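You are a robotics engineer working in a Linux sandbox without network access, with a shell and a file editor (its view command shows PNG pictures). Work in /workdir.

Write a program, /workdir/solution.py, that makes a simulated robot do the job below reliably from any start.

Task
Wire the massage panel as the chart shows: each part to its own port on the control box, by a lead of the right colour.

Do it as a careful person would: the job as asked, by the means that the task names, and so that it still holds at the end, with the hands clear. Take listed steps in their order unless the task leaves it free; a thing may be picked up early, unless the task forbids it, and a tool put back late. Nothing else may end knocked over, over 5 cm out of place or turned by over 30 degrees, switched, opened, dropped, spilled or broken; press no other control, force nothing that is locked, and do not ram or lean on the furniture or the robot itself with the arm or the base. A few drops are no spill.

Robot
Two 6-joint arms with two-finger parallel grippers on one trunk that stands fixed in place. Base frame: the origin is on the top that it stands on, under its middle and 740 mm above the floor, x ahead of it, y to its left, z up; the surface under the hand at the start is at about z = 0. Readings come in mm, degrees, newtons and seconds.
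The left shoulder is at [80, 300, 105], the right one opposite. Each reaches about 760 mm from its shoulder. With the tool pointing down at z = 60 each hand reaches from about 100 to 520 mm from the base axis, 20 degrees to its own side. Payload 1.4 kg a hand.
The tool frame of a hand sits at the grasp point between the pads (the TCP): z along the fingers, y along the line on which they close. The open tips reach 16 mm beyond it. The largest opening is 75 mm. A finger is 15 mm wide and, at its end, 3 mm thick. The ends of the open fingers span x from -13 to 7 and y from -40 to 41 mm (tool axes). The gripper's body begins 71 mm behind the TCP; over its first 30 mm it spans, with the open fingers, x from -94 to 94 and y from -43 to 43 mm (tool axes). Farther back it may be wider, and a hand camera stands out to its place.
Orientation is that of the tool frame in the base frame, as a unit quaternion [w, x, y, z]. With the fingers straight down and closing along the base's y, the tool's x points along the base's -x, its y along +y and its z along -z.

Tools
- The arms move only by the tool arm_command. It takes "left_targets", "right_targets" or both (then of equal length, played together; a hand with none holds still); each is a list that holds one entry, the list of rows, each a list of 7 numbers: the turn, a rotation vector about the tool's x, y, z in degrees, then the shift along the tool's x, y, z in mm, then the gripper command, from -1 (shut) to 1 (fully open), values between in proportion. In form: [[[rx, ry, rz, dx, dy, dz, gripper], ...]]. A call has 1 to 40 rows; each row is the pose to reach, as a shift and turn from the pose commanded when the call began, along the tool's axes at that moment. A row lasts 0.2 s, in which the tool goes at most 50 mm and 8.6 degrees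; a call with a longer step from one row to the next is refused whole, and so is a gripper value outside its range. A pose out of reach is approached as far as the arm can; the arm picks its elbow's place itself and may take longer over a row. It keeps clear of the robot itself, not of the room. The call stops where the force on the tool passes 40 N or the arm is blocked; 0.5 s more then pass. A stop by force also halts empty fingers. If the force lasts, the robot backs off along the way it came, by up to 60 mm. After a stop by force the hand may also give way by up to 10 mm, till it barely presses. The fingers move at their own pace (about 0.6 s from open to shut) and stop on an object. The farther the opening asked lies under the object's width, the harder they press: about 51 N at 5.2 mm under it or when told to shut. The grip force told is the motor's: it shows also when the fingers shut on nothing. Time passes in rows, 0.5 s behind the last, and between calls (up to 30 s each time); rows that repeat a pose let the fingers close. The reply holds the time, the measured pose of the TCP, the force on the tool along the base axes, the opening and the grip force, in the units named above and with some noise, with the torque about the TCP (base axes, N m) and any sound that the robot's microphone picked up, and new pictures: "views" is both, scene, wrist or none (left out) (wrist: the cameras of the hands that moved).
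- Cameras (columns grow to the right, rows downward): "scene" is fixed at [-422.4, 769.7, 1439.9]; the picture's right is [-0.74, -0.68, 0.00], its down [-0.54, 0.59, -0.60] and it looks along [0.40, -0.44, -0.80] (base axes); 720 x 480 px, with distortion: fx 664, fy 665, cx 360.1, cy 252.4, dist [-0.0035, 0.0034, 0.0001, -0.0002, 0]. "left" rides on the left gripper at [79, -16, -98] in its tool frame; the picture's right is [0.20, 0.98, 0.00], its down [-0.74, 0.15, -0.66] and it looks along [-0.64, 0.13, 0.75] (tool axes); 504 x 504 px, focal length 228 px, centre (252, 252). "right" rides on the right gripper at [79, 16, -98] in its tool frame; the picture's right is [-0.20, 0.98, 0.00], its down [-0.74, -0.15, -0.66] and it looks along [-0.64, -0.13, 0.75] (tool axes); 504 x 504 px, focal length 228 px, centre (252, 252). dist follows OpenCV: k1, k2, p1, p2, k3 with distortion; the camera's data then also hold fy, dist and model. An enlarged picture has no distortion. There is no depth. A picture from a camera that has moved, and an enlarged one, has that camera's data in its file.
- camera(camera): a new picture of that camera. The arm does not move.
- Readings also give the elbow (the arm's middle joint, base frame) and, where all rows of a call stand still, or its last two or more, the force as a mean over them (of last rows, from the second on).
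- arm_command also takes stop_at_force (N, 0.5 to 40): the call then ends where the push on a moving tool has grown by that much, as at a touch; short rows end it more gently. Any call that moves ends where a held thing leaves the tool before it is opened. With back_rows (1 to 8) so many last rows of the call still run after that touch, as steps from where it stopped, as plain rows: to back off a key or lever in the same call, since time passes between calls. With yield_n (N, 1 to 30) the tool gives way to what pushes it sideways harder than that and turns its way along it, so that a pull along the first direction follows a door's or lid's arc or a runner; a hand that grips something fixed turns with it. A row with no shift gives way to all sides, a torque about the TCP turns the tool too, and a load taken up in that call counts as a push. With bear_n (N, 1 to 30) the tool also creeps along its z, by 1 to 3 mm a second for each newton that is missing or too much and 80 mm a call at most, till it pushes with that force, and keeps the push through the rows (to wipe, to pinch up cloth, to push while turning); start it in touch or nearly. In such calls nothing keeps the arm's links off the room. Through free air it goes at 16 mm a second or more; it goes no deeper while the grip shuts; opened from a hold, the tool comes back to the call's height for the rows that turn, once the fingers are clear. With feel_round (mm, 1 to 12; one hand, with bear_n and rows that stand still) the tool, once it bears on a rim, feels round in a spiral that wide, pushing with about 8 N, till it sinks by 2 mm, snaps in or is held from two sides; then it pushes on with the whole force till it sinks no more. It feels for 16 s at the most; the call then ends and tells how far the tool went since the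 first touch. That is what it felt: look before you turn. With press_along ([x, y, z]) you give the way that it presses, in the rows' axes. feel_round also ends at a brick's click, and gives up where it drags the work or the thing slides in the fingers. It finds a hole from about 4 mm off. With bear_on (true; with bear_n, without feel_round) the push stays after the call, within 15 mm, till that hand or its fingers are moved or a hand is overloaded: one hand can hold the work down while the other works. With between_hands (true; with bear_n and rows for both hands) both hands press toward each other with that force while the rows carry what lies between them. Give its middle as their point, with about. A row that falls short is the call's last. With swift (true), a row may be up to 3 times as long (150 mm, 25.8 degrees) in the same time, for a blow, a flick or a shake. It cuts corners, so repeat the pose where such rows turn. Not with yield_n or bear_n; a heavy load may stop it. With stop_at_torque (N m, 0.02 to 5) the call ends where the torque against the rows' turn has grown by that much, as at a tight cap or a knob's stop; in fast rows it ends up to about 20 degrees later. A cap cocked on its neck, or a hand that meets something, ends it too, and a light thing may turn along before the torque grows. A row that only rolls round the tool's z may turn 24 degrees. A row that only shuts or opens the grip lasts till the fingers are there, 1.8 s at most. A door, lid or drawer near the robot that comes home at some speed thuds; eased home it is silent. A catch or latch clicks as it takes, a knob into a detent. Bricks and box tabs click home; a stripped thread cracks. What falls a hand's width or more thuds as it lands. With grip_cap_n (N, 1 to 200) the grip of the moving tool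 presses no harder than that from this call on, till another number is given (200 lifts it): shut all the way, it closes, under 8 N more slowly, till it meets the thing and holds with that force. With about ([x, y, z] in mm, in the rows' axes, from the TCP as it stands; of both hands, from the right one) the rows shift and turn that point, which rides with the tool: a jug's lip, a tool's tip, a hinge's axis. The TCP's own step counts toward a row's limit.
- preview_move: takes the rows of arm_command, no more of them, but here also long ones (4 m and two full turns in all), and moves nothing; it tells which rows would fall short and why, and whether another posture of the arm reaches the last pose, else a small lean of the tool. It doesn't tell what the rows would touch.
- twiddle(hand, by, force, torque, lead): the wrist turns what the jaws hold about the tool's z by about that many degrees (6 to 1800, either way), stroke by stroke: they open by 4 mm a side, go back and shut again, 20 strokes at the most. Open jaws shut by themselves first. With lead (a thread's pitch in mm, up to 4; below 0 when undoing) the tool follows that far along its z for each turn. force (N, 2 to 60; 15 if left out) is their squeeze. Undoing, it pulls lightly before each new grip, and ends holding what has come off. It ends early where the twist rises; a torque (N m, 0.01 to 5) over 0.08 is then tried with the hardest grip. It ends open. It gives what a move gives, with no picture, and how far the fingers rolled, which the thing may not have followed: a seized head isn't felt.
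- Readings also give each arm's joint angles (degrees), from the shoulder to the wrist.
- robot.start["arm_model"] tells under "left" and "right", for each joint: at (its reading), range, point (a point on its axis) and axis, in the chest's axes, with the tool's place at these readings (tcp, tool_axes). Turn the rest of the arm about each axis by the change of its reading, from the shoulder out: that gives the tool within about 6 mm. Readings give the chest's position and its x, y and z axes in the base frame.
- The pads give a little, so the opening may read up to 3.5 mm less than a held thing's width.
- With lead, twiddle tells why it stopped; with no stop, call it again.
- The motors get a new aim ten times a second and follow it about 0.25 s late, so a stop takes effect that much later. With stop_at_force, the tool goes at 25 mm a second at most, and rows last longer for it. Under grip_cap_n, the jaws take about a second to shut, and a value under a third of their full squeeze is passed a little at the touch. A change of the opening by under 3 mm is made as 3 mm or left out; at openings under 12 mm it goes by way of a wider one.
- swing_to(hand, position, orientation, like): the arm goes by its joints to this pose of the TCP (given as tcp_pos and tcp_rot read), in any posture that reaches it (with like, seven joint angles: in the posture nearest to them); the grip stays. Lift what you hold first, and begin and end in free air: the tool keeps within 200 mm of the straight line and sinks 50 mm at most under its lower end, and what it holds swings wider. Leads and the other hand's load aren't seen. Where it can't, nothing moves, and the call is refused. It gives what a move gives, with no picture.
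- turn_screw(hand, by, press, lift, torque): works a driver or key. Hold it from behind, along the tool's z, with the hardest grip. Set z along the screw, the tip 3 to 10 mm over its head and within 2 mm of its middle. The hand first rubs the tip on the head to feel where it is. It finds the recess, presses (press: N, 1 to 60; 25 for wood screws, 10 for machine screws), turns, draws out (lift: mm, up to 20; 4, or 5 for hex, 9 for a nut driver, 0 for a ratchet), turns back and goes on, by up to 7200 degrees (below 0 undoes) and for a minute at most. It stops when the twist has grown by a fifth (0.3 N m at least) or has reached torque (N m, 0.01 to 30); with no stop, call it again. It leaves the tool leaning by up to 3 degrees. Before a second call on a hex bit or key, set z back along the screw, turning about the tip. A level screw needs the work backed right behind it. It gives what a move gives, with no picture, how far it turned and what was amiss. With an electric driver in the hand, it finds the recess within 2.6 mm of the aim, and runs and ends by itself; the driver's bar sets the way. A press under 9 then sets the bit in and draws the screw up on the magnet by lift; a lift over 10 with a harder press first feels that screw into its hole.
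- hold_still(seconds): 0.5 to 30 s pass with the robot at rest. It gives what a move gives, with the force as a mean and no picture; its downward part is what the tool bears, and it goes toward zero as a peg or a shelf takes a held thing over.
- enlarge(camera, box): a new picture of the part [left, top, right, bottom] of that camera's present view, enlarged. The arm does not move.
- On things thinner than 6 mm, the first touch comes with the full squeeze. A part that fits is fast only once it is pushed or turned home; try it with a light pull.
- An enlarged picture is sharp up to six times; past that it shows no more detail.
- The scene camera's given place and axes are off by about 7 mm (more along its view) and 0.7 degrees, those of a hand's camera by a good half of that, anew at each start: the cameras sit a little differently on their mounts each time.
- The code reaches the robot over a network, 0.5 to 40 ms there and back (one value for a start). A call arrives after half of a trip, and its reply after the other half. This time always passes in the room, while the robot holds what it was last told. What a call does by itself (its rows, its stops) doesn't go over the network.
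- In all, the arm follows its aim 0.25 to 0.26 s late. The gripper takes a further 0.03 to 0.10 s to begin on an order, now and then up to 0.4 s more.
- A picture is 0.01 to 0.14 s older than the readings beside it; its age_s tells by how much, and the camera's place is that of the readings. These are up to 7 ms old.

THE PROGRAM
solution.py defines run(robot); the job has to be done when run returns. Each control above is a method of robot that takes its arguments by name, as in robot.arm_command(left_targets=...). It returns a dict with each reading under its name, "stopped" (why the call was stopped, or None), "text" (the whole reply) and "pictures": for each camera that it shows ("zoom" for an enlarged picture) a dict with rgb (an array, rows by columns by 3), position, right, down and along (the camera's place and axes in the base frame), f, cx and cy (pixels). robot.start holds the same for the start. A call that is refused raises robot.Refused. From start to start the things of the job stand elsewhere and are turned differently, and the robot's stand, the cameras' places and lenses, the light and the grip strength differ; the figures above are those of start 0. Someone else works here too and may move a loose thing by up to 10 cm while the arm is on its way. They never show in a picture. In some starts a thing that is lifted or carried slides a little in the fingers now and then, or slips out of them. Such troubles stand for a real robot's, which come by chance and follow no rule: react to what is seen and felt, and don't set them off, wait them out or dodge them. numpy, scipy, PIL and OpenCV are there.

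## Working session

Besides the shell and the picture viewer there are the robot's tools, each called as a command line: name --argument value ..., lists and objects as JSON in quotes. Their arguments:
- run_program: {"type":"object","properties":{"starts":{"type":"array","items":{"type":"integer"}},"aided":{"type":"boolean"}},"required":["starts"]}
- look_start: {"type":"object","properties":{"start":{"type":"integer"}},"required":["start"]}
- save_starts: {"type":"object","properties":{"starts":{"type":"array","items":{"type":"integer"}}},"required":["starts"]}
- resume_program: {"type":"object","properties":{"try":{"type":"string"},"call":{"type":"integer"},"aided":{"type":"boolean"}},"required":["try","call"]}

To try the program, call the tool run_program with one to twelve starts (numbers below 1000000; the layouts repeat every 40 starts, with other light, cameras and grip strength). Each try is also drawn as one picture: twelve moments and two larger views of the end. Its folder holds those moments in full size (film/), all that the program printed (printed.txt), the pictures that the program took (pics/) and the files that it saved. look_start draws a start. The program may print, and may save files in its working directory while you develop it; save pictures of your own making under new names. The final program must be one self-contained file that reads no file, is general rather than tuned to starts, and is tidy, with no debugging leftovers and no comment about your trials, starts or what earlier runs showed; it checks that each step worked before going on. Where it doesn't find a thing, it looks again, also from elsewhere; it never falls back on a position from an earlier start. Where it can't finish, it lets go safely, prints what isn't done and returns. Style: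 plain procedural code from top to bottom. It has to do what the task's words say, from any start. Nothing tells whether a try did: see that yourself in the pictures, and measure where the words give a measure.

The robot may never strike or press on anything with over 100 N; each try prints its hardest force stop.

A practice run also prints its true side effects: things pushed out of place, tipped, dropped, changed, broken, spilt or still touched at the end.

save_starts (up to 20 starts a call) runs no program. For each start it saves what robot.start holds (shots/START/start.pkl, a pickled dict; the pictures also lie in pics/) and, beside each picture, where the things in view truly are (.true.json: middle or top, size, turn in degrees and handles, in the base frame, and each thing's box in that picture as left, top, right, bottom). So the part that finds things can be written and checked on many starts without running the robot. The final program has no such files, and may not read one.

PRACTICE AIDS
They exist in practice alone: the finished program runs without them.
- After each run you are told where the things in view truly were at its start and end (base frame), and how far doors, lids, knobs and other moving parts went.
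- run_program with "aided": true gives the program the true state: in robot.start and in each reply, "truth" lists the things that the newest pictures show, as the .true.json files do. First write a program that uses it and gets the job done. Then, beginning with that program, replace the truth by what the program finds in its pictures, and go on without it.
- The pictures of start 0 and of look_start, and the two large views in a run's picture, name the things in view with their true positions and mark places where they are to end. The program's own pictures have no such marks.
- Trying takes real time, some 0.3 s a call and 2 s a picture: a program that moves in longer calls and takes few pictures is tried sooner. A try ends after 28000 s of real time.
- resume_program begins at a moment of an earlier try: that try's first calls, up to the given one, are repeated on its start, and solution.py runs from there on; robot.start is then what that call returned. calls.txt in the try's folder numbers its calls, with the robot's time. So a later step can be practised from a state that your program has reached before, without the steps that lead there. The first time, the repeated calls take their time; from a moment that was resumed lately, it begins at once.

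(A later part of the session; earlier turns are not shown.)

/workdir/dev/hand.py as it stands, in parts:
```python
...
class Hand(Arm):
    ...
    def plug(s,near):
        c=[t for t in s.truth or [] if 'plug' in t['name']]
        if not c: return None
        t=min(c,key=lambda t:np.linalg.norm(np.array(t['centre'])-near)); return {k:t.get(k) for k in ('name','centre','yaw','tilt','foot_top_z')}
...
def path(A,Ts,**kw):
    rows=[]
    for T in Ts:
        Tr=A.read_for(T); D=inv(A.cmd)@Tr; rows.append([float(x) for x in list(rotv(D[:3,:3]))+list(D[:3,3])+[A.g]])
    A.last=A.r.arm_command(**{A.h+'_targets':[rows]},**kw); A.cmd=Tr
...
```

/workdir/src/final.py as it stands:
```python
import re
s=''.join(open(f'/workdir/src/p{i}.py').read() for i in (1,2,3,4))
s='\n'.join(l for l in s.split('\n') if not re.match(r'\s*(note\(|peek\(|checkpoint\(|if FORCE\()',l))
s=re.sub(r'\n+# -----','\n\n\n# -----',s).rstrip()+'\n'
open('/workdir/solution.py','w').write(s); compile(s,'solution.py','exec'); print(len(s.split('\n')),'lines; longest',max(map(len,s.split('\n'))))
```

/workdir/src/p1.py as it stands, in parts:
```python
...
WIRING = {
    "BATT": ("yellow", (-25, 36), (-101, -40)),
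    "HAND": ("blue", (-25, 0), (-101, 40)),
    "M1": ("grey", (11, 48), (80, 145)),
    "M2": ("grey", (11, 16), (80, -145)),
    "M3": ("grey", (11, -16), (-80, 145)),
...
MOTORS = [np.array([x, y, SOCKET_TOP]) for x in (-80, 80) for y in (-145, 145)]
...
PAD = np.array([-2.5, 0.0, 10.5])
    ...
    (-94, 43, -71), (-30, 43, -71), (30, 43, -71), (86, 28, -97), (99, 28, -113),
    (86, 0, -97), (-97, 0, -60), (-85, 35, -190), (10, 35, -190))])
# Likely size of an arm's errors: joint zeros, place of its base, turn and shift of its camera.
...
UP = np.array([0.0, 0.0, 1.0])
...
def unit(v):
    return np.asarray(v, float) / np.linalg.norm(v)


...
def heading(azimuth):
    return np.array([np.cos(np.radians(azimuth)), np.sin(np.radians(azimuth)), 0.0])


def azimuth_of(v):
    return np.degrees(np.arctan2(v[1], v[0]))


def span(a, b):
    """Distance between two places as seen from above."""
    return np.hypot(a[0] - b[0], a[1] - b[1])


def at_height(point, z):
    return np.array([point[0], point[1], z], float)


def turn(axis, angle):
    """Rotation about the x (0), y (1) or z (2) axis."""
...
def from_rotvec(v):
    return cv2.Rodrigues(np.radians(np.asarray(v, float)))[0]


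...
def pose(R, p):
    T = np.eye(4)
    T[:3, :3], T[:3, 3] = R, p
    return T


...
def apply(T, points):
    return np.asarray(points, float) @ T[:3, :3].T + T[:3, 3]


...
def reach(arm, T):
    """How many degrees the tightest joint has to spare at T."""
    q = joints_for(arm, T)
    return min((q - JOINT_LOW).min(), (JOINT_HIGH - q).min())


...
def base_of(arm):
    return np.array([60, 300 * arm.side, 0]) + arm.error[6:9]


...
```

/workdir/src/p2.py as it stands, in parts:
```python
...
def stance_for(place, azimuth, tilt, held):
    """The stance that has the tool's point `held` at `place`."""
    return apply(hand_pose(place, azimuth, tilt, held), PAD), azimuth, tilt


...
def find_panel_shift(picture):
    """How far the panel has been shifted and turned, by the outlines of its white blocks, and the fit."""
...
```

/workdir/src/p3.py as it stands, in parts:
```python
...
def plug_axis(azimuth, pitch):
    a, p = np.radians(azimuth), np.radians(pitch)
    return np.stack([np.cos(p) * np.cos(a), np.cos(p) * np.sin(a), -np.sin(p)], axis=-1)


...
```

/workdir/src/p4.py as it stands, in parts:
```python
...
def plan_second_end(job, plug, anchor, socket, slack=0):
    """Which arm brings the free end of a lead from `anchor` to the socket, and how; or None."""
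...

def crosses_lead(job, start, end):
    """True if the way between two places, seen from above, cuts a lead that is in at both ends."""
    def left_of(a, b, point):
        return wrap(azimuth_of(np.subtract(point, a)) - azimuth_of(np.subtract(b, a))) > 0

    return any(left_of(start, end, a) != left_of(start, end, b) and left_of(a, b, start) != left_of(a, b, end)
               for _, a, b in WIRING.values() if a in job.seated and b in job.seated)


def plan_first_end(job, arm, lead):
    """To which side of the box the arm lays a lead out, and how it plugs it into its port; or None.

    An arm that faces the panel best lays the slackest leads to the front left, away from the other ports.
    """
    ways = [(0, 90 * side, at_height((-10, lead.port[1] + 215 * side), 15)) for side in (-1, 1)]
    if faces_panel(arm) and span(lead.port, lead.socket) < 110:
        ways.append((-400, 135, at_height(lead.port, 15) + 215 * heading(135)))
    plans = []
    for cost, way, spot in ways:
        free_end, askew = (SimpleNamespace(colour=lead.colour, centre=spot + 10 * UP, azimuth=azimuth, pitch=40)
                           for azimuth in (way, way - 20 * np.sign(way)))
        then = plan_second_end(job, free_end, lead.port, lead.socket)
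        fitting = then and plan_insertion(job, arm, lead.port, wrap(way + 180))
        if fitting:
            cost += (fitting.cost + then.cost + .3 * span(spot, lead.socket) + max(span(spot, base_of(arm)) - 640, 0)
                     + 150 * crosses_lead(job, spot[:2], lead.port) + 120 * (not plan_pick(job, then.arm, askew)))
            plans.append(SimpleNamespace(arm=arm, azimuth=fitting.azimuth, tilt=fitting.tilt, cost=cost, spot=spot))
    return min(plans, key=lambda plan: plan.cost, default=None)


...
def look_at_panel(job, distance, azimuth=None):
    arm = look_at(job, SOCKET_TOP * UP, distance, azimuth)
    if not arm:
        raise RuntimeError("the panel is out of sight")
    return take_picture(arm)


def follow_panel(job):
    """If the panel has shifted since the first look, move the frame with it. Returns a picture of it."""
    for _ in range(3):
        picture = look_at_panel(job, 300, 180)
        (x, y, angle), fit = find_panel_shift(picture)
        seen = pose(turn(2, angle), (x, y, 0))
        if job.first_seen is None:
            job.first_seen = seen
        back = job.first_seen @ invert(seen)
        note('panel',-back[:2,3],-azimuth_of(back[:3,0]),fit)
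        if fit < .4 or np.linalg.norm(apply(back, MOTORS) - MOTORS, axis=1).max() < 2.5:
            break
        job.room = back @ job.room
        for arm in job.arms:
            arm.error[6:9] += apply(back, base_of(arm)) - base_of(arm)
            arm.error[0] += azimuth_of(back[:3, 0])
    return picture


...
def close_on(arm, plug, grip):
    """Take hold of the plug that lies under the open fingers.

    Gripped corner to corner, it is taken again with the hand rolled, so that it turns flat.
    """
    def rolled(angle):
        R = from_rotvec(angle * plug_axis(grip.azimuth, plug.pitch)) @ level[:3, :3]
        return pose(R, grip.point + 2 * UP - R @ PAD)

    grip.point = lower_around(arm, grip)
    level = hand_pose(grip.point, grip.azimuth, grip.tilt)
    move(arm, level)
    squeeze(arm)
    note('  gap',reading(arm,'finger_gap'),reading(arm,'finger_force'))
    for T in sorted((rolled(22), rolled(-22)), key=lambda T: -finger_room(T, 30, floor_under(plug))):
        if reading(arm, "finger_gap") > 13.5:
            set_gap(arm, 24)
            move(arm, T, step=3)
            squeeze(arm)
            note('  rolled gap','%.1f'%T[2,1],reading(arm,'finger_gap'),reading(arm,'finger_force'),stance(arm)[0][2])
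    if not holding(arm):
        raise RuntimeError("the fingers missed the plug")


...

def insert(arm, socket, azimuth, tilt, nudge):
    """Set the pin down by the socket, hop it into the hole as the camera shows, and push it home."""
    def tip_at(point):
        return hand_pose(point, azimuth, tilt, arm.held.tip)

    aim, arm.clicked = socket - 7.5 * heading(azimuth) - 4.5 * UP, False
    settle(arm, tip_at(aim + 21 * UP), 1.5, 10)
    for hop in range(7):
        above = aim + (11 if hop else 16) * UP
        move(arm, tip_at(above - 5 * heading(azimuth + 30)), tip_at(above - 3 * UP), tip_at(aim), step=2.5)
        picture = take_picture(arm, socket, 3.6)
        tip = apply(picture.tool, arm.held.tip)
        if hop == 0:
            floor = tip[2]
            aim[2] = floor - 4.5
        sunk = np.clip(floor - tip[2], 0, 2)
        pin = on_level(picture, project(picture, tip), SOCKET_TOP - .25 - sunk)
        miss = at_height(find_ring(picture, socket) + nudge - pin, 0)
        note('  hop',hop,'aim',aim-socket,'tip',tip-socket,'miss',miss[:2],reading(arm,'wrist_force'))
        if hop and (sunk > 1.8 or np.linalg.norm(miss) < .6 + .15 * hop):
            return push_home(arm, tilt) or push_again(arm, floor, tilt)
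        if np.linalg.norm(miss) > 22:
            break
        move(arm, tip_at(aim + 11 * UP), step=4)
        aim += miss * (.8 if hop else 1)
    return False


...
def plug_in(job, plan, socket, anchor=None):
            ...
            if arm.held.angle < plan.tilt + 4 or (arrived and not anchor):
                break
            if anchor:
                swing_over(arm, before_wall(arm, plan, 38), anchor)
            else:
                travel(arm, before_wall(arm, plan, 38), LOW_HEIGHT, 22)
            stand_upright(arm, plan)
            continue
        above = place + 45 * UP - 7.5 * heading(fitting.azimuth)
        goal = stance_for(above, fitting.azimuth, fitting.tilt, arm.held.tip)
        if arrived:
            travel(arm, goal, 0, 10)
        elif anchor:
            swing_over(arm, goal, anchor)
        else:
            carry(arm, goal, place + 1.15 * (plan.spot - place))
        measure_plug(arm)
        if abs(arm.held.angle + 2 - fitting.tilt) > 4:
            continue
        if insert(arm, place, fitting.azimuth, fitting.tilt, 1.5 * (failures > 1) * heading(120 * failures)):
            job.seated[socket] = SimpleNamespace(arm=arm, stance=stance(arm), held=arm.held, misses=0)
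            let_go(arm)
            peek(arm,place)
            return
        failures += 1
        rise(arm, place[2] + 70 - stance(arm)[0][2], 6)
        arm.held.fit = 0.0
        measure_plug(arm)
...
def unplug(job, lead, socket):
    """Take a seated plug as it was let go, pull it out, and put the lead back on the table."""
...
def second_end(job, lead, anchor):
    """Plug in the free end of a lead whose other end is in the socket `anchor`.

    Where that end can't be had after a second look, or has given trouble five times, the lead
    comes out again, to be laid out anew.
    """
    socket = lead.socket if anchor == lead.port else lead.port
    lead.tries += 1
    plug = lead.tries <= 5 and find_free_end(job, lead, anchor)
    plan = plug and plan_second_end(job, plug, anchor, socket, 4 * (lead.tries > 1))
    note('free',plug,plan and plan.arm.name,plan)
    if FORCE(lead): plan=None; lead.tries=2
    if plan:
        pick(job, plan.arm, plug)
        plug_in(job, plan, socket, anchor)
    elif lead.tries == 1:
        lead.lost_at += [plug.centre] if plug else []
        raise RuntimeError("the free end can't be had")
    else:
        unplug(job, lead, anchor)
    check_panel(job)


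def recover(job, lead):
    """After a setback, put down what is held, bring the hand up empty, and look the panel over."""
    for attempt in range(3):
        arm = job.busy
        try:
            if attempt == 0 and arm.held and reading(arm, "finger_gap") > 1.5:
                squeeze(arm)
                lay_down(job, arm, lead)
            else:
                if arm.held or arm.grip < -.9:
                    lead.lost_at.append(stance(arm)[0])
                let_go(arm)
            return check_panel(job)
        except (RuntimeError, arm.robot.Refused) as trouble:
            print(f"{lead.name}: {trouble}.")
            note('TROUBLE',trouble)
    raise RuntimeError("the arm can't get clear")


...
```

```bash
cd /workdir/src; cat off.py; cat > plans.py <<'EOF'
import sys
src=sys.argv[1]
exec(''.join(open(f'{src}/p{i}.py').read()+'\n' for i in (1,2,3,4)))
def note(*a): pass
def fakejob(c):
    arms=[SimpleNamespace(name=n,side=s,error=np.r_[np.zeros(6),-c[0],-c[1],np.zeros(7)]) for n,s in(('left',1),('right',-1))]
    return SimpleNamespace(arms=[a for a in arms if span(base_of(a),(0,0))<600],seated={},room=np.eye(4))
for c in ((381,33),(416,68),(416,-3),(381,386)):
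    job=fakejob(c); print('PANEL',c)
    for name,(col,port,sock) in WIRING.items():
        lead=SimpleNamespace(port=port,socket=sock,colour=col); P=[p for p in (plan_first_end(job,a,lead) for a in job.arms) if p]
        job.seated[port]=1; out=[]
        for p in sorted(P,key=lambda p:p.cost):
            q=plan_second_end(job,SimpleNamespace(colour=col,centre=p.spot+10*UP,azimuth=azimuth_of(p.spot[:2]-port),pitch=40),port,sock)
            out.append(f"{p.arm.name[0]} {p.spot[:2].round().astype(int).tolist()} az{p.azimuth:.0f} t{p.tilt} c{p.cost:.0f}"+(f" >{q.arm.name[0]} {q.wall[0][:2].round().astype(int).tolist()} {q.wall[1]} az{q.azimuth:.0f} t{q.tilt}" if q else ' >None'))
        job.seated[sock]=1
        print('  ',name,' | '.join(out))
EOF
time python3 plans.py /workdir/dev/src_047 > /tmp/plans_old.txt; cat /tmp/plans_old.txt
```

```text
import sys,glob,pickle,os
sys.path.insert(0,'/workdir/dev')
from mont import mont
for _f in ('p1','p2','p3','p4'):
    if os.path.exists(f'/workdir/src/{_f}.py'): exec(compile(open(f'/workdir/src/{_f}.py').read(),_f,'exec'))
def note(*a): pass
np.set_printoptions(precision=2, suppress=True, linewidth=170)
def files(run):
    import json
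    fs=sorted((f for f in glob.glob(f'/workdir/runs/{run}/pics/*.png') if '/000_' not in f),key=lambda f:int(f.split('/')[-1].split('_')[0]))
    scene=[f for f in fs if 'scene' in f or cv2.imread(f).shape[:2]!=(504,504)]
    return [f for f in fs if f not in scene],[f for f in scene if 'zoom' in f]
def load(run):
    L=pickle.load(open(f'/workdir/runs/{run}/log.pkl','rb')); fs=files(run)[0][-len(L):]
    assert len(fs)==len(L),(len(fs),len(L))
    for p,f in zip(L,fs): p.file=f
    return L
def px(p):
    p.rgb=cv2.imread(p.file)[...,::-1].astype('f4'); return p
def bgr(p): return np.ascontiguousarray((255*(px(p).rgb[...,::-1]/255)**.8).astype('u1'))
def fake(p): return SimpleNamespace(name=p.arm,reply={p.arm+'_finger_gap':p.gap},table=getattr(p,'table',None),mount=p.mount,error=p.error)
def draw(im,p,colour,c,axis,col=(0,255,0)):
    n=unit(np.cross(axis,c-p.camera[:3,3])); r=PINS[colour][1]; t=nose(colour)
    h=[(t,r*.6),(t-2,r),(12,r),(12,6),(-12,6),(-12,3.6),(-20,2.5)]
    P=[c+s*axis+u*n for s,u in h]+[c+s*axis-u*n for s,u in h[::-1]]
    cv2.polylines(im,[(project(p,np.array(P))*16).astype('i4')],True,col,1,cv2.LINE_AA,4)
PANEL (381, 33)
   BATT l [-10, -179] az90 t17 c75 >r [-80, -122] 270 az-150 t17 | r [-10, 251] az-90 t17 c162 >l [-80, 122] 90 az-195 t17
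   HAND r [-10, 215] az-90 t17 c85 >l [-80, 122] 90 az152 t17 | l [-10, 215] az-110 t17 c105 >l [-80, 122] 90 az152 t17
   M1 l [-10, 263] az-100 t17 c71 >l [68, 125] 60 az75 t17 | r [-10, 263] az-90 t25 c126 >l [68, 125] 60 az75 t17
   M2 l [-10, -199] az110 t17 c58 >r [74, -123] 285 az-67 t17 | r [-10, -199] az180 t21 c140 >r [74, -123] 285 az-67 t17
   M3 r [-10, 199] az-90 t17 c33 >l [-68, 125] 120 az119 t17 | l [-10, 199] az-120 t17 c63 >l [-68, 125] 120 az119 t17
   HEAT l [-10, -251] az100 t17 c238 >r [-68, -125] 240 az-103 t33 | r [-10, -251] az120 t17 c258 >r [-68, -125] 240 az-103 t33
   M4 l [-10, -263] az110 t17 c68 >r [-68, -125] 240 az-133 t17 | r [-10, -263] az120 t17 c78 >r [-68, -125] 240 az-133 t17
PANEL (416, 68)
   BATT l [-10, -179] az90 t17 c75 >r [-80, -122] 270 az-150 t17 | r [-10, -179] az200 t29 c221 >r [-80, -122] 270 az-150 t17
   HAND l [-10, 215] az-110 t17 c105 >l [-80, 122] 90 az152 t17 | r [-10, 215] az-90 t25 c147 >l [-80, 122] 90 az152 t17
   M1 l [-10, 263] az-100 t17 c73 >l [74, 123] 75 az75 t17 | r [-10, 263] az-100 t37 c213 >l [74, 123] 75 az75 t17
   M2 l [-10, -199] az110 t17 c89 >r [80, -122] 270 az-97 t25 | r [-10, -199] az190 t33 c217 >r [80, -122] 270 az-97 t25
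   M3 l [-10, 199] az-120 t17 c64 >l [-68, 125] 120 az119 t17 | r [-10, 199] az-90 t29 c94 >l [-68, 125] 120 az119 t17
   HEAT l [-10, -251] az100 t17 c259 >r [-68, -125] 240 az-123 t41 | r [-10, -251] az150 t17 c333 >r [-68, -125] 240 az-123 t41
   M4 l [-10, -263] az110 t17 c68 >r [-68, -125] 240 az-133 t17 | r [-10, -263] az190 t21 c160 >r [-68, -125] 240 az-133 t17
PANEL (416, -3)
   BATT l [-10, -179] az90 t17 c75 >r [-80, -122] 270 az-150 t17 | r [-10, 251] az-90 t17 c149 >l [-80, 122] 90 az-195 t17
   HAND r [-10, 215] az-90 t17 c85 >l [-80, 122] 90 az152 t17 | l [-10, 215] az-130 t17 c133 >l [-80, 122] 90 az152 t17
   M1 l [-10, 263] az-120 t17 c112 >l [74, 123] 75 az85 t17 | r [-10, 263] az-100 t25 c127 >l [74, 123] 75 az85 t17
   M2 l [-10, -199] az110 t17 c74 >r [74, -123] 285 az-77 t17 | r [-10, -199] az180 t21 c156 >r [74, -123] 285 az-77 t17
   M3 r [-10, 199] az-90 t17 c33 >l [-68, 125] 120 az119 t17 | l [-10, 199] az-180 t21 c136 >l [-68, 125] 120 az119 t17
   HEAT l [-10, -251] az100 t17 c257 >r [-68, -125] 240 az-113 t33 | r [-10, -251] az120 t17 c264 >r [-68, -125] 240 az-113 t33
   M4 r [-10, -263] az120 t17 c80 >r [-68, -125] 240 az-133 t17 | l [-10, -263] az110 t25 c115 >r [-68, -125] 240 az-133 t17
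PANEL (381, 386)
   BATT l [-177, 188] az-45 t17 c-302 >l [-74, -123] 255 az-195 t17
   HAND l [-177, 152] az-55 t17 c-172 >l [-68, 125] 120 az152 t17
   M1 l [-10, -167] az90 t17 c151 >l [92, 125] 120 az125 t17
   M2 l [-10, -199] az110 t17 c63 >l [80, -122] 270 az-77 t17
   M3 l [-10, -231] az110 t17 c142 >l [-68, 125] 120 az119 t17
   HEAT l [-10, -251] az100 t17 c188 >l [-68, -125] 240 az87 t17
   M4 l [-10, -263] az110 t17 c68 >l [-68, -125] 240 az-133 t17
real	0m26.579s
user	0m26.563s
sys	0m0.108s
```

```bash
cd /workdir/src; python3 - <<'EOF'
def sub(f,a,b):
    s=open(f).read(); assert s.count(a)==1,(f,a,s.count(a)); open(f,'w').write(s.replace(a,b))
sub('p1.py','''    (86, 0, -97), (-97, 0, -60), (-85, 35, -190), (10, 35, -190))])''',
'''    (86, 0, -97), (-45, 0, -25), (-70, 0, -38), (-97, 0, -60), (-85, 35, -190), (10, 35, -190))])''')

sub('p4.py','''    def rolled(angle):
        R = from_rotvec(angle * plug_axis(grip.azimuth, plug.pitch)) @ level[:3, :3]
        return pose(R, grip.point + 2 * UP - R @ PAD)
''','''    def rolled(way):
        turns = [from_rotvec(way * angle * plug_axis(grip.azimuth, plug.pitch)) @ level[:3, :3]
                 for angle in (22, 15, 10)]
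        poses = [pose(R, grip.point + 2 * UP - R @ PAD) for R in turns]
        return [T for T in poses if reach(arm, T) > 0][:1]
''')
sub('p4.py','''    for T in sorted((rolled(22), rolled(-22)), key=''','''    for T in sorted(rolled(1) + rolled(-1), key=''')
sub('p4.py','''    Gripped corner to corner, it is taken again with the hand rolled, so that it turns flat.''',
'''    Gripped corner to corner, it is taken again with the hand rolled as far as the arm allows, so that it turns flat.''')

sub('p4.py','''    An arm that faces the panel best lays the slackest leads to the front left, away from the other ports.
    """
    ways = [(0, 90 * side, at_height((-10, lead.port[1] + 215 * side), 15)) for side in (-1, 1)]
''','''    The yellow lead's end comes to lie between two motors, so it is aimed at the middle of that gap.
    An arm that faces the panel best lays the slackest leads to the front left, away from the other ports.
    """
    x = 10 if lead.colour == "yellow" else -10
    ways = [(0, 90 * side, at_height((x, lead.port[1] + 215 * side), 15)) for side in (-1, 1)]
''')

sub('p4.py','''def crosses_lead(job, start, end):''','''def wired_ends(job):
    return [(a, b) for _, a, b in WIRING.values() if a in job.seated and b in job.seated]


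def crosses_lead(job, start, end):''')
sub('p4.py','''               for _, a, b in WIRING.values() if a in job.seated and b in job.seated)


def plan_first_end''','''               for a, b in wired_ends(job))


def sidestep(job, socket, azimuth):
    """A step to the hand's side, away from a wired lead that passes close by the socket, lest the pin hook it."""
    side = heading(azimuth + 90)
    for a, b in wired_ends(job):
        along, off = unit(np.subtract(b, a)), np.subtract(socket, a)
        off = off - np.clip(off @ along, 0, span(a, b)) * along
        if np.linalg.norm(off) < 16:
            return 8 * (unit(off) @ side[:2]) * side
    return 0 * side


def plan_first_end''')
sub('p4.py','''def insert(arm, socket, azimuth, tilt, nudge):
    """Set the pin down by the socket, hop it into the hole as the camera shows, and push it home."""''',
'''def insert(arm, socket, beside, azimuth, tilt, nudge):
    """Set the pin down `beside` the socket, hop it into the hole as the camera shows, and push it home."""''')
sub('p4.py','''    aim, arm.clicked = socket - 7.5 * heading(azimuth) - 4.5 * UP, False''','''    aim, arm.clicked = beside - 4.5 * UP, False''')
sub('p4.py','''        above = place + 45 * UP - 7.5 * heading(fitting.azimuth)
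        goal = stance_for(above, fitting.azimuth, fitting.tilt, arm.held.tip)''',
'''        beside = place - 7.5 * heading(fitting.azimuth) + sidestep(job, socket, fitting.azimuth)
        goal = stance_for(beside + 45 * UP, fitting.azimuth, fitting.tilt, arm.held.tip)''')
sub('p4.py','''        if insert(arm, place, fitting.azimuth, fitting.tilt, 1.5 * (failures > 1) * heading(120 * failures)):''',
'''        if insert(arm, place, beside, fitting.azimuth, fitting.tilt, 1.5 * (failures > 1) * heading(120 * failures)):''')

sub('p4.py','''    Where that end can't be had after a second look, or has given trouble five times, the lead
    comes out again, to be laid out anew.
''','''    Where that end can't be had after a second look, or has given trouble five times, the lead
    comes out again, to be laid out anew, unless later leads may lie over it.
''')
sub('p4.py','''    elif lead.tries == 1:
        lead.lost_at += [plug.centre] if plug else []
        raise RuntimeError("the free end can't be had")
    else:
        unplug(job, lead, anchor)
''','''    elif lead.tries > 1 and list(job.seated)[-1] == anchor:
        unplug(job, lead, anchor)
    else:
        lead.lost_at += [plug.centre] if plug else []
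        lead.searches += lead.tries > 1
        raise RuntimeError("the free end can't be had")
''')
sub('p4.py','''        if fit < .4 or np.linalg.norm(apply(back, MOTORS) - MOTORS, axis=1).max() < 2.5:''',
'''        if fit < .2:
            raise RuntimeError("the panel is not to be recognised")
        if fit < .4 or np.linalg.norm(apply(back, MOTORS) - MOTORS, axis=1).max() < 2.5:''')
EOF
python3 plans.py /workdir/src > /tmp/plans_new.txt; diff /tmp/plans_old.txt /tmp/plans_new.txt; grep -h "panel" /workdir/runs/*/notes.txt 2>/dev/null | awk '$2=="panel"{print $NF}' | sort -n | head -20
```

```text
2c2
<    BATT l [-10, -179] az90 t17 c75 >r [-80, -122] 270 az-150 t17 | r [-10, 251] az-90 t17 c162 >l [-80, 122] 90 az-195 t17
---
>    BATT l [10, -179] az90 t17 c79 >r [-80, -122] 270 az-150 t17 | r [10, 251] az-90 t17 c174 >l [-80, 122] 90 az-195 t17
10c10
<    BATT l [-10, -179] az90 t17 c75 >r [-80, -122] 270 az-150 t17 | r [-10, -179] az200 t29 c221 >r [-80, -122] 270 az-150 t17
---
>    BATT l [10, -179] az90 t17 c84 >r [-80, -122] 270 az-150 t17 | r [10, -179] az200 t29 c230 >r [-80, -122] 270 az-150 t17
18c18
<    BATT l [-10, -179] az90 t17 c75 >r [-80, -122] 270 az-150 t17 | r [-10, 251] az-90 t17 c149 >l [-80, 122] 90 az-195 t17
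---
>    BATT l [10, -179] az90 t17 c79 >r [-80, -122] 270 az-150 t17 | r [10, 251] az-90 t17 c161 >l [-80, 122] 90 az-195 t17
-384.99]
-52.91]
0.25
0.46
0.48
0.49
0.50
0.50
0.50
0.50
0.51
0.51
0.51
0.51
0.51
0.51
0.51
0.51
0.51
0.51
```

```bash
cd /workdir/runs; grep -l "panel.* 0.25$" */notes.txt; f=$(grep -l "panel.* 0.25$" */notes.txt | head -1); grep -n "panel\|TROUBLE\|=====" $f | head -30; tail -5 $(dirname $f)/printed.txt | cut -c1-400; grep -h "panel" /workdir/runs/*/notes.txt 2>/dev/null | awk '$2=="panel"{print $NF}' | wc -l
```

```text
034_start143/notes.txt
2:32 panel (-0.0 -0.0) 0.00 0.66
3:32 ===== BATT 0 t 52.7
45:93 ===== BATT 1 t 132.8
49:99 TROUBLE the plug can't be taken where it was seen
50:105 panel (-0.2 0.1) 0.08 0.66
51:105 ===== BATT 1 t 157.2
163:239 panel (9.1 0.4) -1.09 0.25
164:239 ===== BATT 0 t 303.0
212:308 ===== BATT 1 t 398.0
217:317 TROUBLE the free end can't be had
218:323 panel (-0.5 0.4) 0.07 0.67
219:323 ===== BATT 1 t 427.0
270:395 panel (0.2 -1.0) -0.10 0.65
271:395 ===== BATT 0 t 522.9
305:449 ===== BATT 1 t 602.6
308:453 TROUBLE the free end can't be had
309:459 panel (-0.1 -0.6) -0.06 0.65
310:459 ===== BATT 1 t 620.6
BATT: the plug can't be taken where it was seen.
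BATT: the free end can't be had.
BATT: the free end can't be had.
enough
988
```

```bash
cd /workdir/src; python3 - <<'EOF'
def sub(f,a,b):
    s=open(f).read(); assert s.count(a)==1,(f,a,s.count(a)); open(f,'w').write(s.replace(a,b))
sub('p4.py','''def follow_panel(job):
    """If the panel has shifted since the first look, move the frame with it. Returns a picture of it."""
    for _ in range(3):
        picture = look_at_panel(job, 300, 180)
        (x, y, angle), fit = find_panel_shift(picture)
        seen = pose(turn(2, angle), (x, y, 0))
''','''def sight_panel(job):
    """A picture of the panel and where it shows it; from elsewhere if the usual view doesn't."""
    for distance, azimuth in ((300, 180), (330, 160), (330, 200)):
        picture = look_at_panel(job, distance, azimuth)
        (x, y, angle), fit = find_panel_shift(picture)
        note(' sight',x,y,angle,fit)
        if fit > .35:
            return picture, pose(turn(2, angle), (x, y, 0))
    raise RuntimeError("the panel is not to be recognised")


def follow_panel(job):
    """If the panel has shifted since the first look, move the frame with it. Returns a picture of it."""
    for _ in range(3):
        picture, seen = sight_panel(job)
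''')
sub('p4.py','''        note('panel',-back[:2,3],-azimuth_of(back[:3,0]),fit)
        if fit < .2:
            raise RuntimeError("the panel is not to be recognised")
        if fit < .4 or np.linalg.norm(''','''        note('panel',-back[:2,3],-azimuth_of(back[:3,0]))
        if np.linalg.norm(''')
sub('p4.py','''    raise RuntimeError("the arm can't get clear")''','''    raise RuntimeError("the work can't be taken up again")''')
EOF
cd /workdir/runs; for d in */; do [ -f $d/notes.txt ] && awk -v d=$d '$2=="panel"&&NF>=6{n++; s+=$NF; if(m==""||$NF<m)m=$NF} END{if(n) printf "%s %d %.2f %.2f\n",d,n,s/n,m}' $d/notes.txt; done | sort -k3 -n | head -12; cat /workdir/runs/053_start223/printed.txt | cut -c1-200; sed -n 812,840p /workdir/runs/049_start223/calls.txt | cut -c1-200
```

```text
042_start110/ 2 0.52 0.46
045_start76/ 1 0.53 0.53
030_start12/ 13 0.54 0.50
038_start22/ 10 0.54 0.48
031_start120/ 8 0.55 0.51
038_start12/ 8 0.55 0.50
028_start12/ 12 0.56 0.51
028_start120/ 10 0.56 0.53
031_start12/ 9 0.56 0.49
039_start16/ 14 0.56 0.50
036_start16/ 9 0.57 0.54
036_start18/ 8 0.57 0.51
110.12093130963193 22.0 3.0000000000000107
None clicked True shut (2.0, 2.9, 20.0, 2.6, 1.91) [[391.0, 371.0, 49.0]]
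  open (3.2, 4.4, 23.0, 2.2, 1.94) [[391.0, 370.0, 49.0]]
  wide (3.4, 4.4, 22.0, 2.2, 1.9) [[391.0, 370.0, 49.0]]
  out 22.0 2.4000000000000092
None clicked True shut (-6.8, 0.1, 33.0, 4.0, 1.85) [[392.0, 370.0, 47.0]]
  open (1.6, 2.3, 19.0, 1.8, 1.84) [[392.0, 370.0, 47.0]]
  wide (-4.5, 0.4, 32.0, 3.8, 1.82) [[392.0, 370.0, 47.0]]
  out 22.0 2.000000000000009
((0, 10, -10, 0), 4) clicked True shut (-5.4, -0.2, 32.0, 3.8, 1.86) [[392.0, 370.0, 47.0]]
  open (1.4, 1.7, 19.0, 2.0, 1.8) [[392.0, 370.0, 47.0]]
  wide (0.2, 1.7, 20.0, 2.2, 1.86) [[392.0, 370.0, 47.0]]
  out 23.0 2.000000000000009
812 1076.5 s enlarge
813 1077.3 s arm_command
814 1077.3 s enlarge
815 1078.5 s arm_command
816 1080.3 s arm_command
817 1080.3 s enlarge
818 1085.1 s arm_command
819 1089.7 s arm_command
820 1091.6 s arm_command
821 1096.1 s arm_command
822 1097.4 s arm_command
823 1097.4 s enlarge
824 1098.7 s arm_command
825 1101.6 s arm_command
826 1101.6 s enlarge
827 1102.8 s arm_command
828 1105.3 s arm_command
829 1105.3 s enlarge
830 1106.5 s arm_command
831 1108.8 s arm_command
832 1108.8 s enlarge
833 1110.9 s arm_command
834 1112.1 s arm_command
835 1113.6 s arm_command
836 1114.9 s arm_command
837 1117.0 s arm_command
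838 1118.0 s arm_command
839 1122.5 s arm_command
840 1124.6 s arm_command
```

```bash
cd /workdir/src; python3 final.py; diff ../dev/final_047.py ../solution.py; python3 -m pyflakes ../solution.py 2>&1 | head; mkdir -p ../dev/src_054; cp p?.py dbg.py ../dev/src_054/; cp ../solution.py ../dev/final_054.py
python3 - <<'EOF'
import sys; sys.path.insert(0,'/workdir')
from solution import *
job=SimpleNamespace(seated={})
for n,(c,p,s) in WIRING.items():
    for k in (p,s):
        o=[sidestep(job,k,a).round(1).tolist() for a in (-90,-120,110)]
        if np.abs(o).max()>0: print(n,k,o)
        job.seated[k]=1
EOF
```

```text
1758 lines; longest 117
49c49
<     (86, 0, -97), (-97, 0, -60), (-85, 35, -190), (10, 35, -190))])
---
>     (86, 0, -97), (-45, 0, -25), (-70, 0, -38), (-97, 0, -60), (-85, 35, -190), (10, 35, -190))])
1124a1125,1128
> def wired_ends(job):
>     return [(a, b) for _, a, b in WIRING.values() if a in job.seated and b in job.seated]
> 
> 
1131c1135,1146
<                for _, a, b in WIRING.values() if a in job.seated and b in job.seated)
---
>                for a, b in wired_ends(job))
> 
> 
> def sidestep(job, socket, azimuth):
>     """A step to the hand's side, away from a wired lead that passes close by the socket, lest the pin hook it."""
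>     side = heading(azimuth + 90)
>     for a, b in wired_ends(job):
>         along, off = unit(np.subtract(b, a)), np.subtract(socket, a)
>         off = off - np.clip(off @ along, 0, span(a, b)) * along
>         if np.linalg.norm(off) < 16:
>             return 8 * (unit(off) @ side[:2]) * side
>     return 0 * side
1136a1152
>     The yellow lead's end comes to lie between two motors, so it is aimed at the middle of that gap.
1139c1155,1156
<     ways = [(0, 90 * side, at_height((-10, lead.port[1] + 215 * side), 15)) for side in (-1, 1)]
---
>     x = 10 if lead.colour == "yellow" else -10
>     ways = [(0, 90 * side, at_height((x, lead.port[1] + 215 * side), 15)) for side in (-1, 1)]
1249a1267,1276
> def sight_panel(job):
>     """A picture of the panel and where it shows it; from elsewhere if the usual view doesn't."""
>     for distance, azimuth in ((300, 180), (330, 160), (330, 200)):
>         picture = look_at_panel(job, distance, azimuth)
>         (x, y, angle), fit = find_panel_shift(picture)
>         if fit > .35:
>             return picture, pose(turn(2, angle), (x, y, 0))
>     raise RuntimeError("the panel is not to be recognised")
> 
> 
1253,1255c1280
<         picture = look_at_panel(job, 300, 180)
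<         (x, y, angle), fit = find_panel_shift(picture)
<         seen = pose(turn(2, angle), (x, y, 0))
---
>         picture, seen = sight_panel(job)
1259c1284
<         if fit < .4 or np.linalg.norm(apply(back, MOTORS) - MOTORS, axis=1).max() < 2.5:
---
>         if np.linalg.norm(apply(back, MOTORS) - MOTORS, axis=1).max() < 2.5:
1328c1353
<     Gripped corner to corner, it is taken again with the hand rolled, so that it turns flat.
---
>     Gripped corner to corner, it is taken again with the hand rolled as far as the arm allows, so that it turns flat.
1330,1332c1355,1359
<     def rolled(angle):
<         R = from_rotvec(angle * plug_axis(grip.azimuth, plug.pitch)) @ level[:3, :3]
<         return pose(R, grip.point + 2 * UP - R @ PAD)
---
>     def rolled(way):
>         turns = [from_rotvec(way * angle * plug_axis(grip.azimuth, plug.pitch)) @ level[:3, :3]
>                  for angle in (22, 15, 10)]
>         poses = [pose(R, grip.point + 2 * UP - R @ PAD) for R in turns]
>         return [T for T in poses if reach(arm, T) > 0][:1]
1338c1365
<     for T in sorted((rolled(22), rolled(-22)), key=lambda T: -finger_room(T, 30, floor_under(plug))):
---
>     for T in sorted(rolled(1) + rolled(-1), key=lambda T: -finger_room(T, 30, floor_under(plug))):
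1503,1504c1530,1531
< def insert(arm, socket, azimuth, tilt, nudge):
<     """Set the pin down by the socket, hop it into the hole as the camera shows, and push it home."""
---
> def insert(arm, socket, beside, azimuth, tilt, nudge):
>     """Set the pin down `beside` the socket, hop it into the hole as the camera shows, and push it home."""
1508c1535
<     aim, arm.clicked = socket - 7.5 * heading(azimuth) - 4.5 * UP, False
---
>     aim, arm.clicked = beside - 4.5 * UP, False
1554,1555c1581,1582
<         above = place + 45 * UP - 7.5 * heading(fitting.azimuth)
<         goal = stance_for(above, fitting.azimuth, fitting.tilt, arm.held.tip)
---
>         beside = place - 7.5 * heading(fitting.azimuth) + sidestep(job, socket, fitting.azimuth)
>         goal = stance_for(beside + 45 * UP, fitting.azimuth, fitting.tilt, arm.held.tip)
1565c1592
<         if insert(arm, place, fitting.azimuth, fitting.tilt, 1.5 * (failures > 1) * heading(120 * failures)):
---
>         if insert(arm, place, beside, fitting.azimuth, fitting.tilt, 1.5 * (failures > 1) * heading(120 * failures)):
1645c1672
<     comes out again, to be laid out anew.
---
>     comes out again, to be laid out anew, unless later leads may lie over it.
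1654c1681,1683
<     elif lead.tries == 1:
---
>     elif lead.tries > 1 and list(job.seated)[-1] == anchor:
>         unplug(job, lead, anchor)
>     else:
1655a1685
>         lead.searches += lead.tries > 1
1657,1658d1686
<     else:
<         unplug(job, lead, anchor)
1677c1705
<     raise RuntimeError("the arm can't get clear")
---
>     raise RuntimeError("the work can't be taken up again")
python3.13: No module named pyflakes
M3 (11, -16) [[-7.4, -0.0, -0.0], [-4.2, 2.4, -0.0], [-7.5, -2.7, 0.0]]
```

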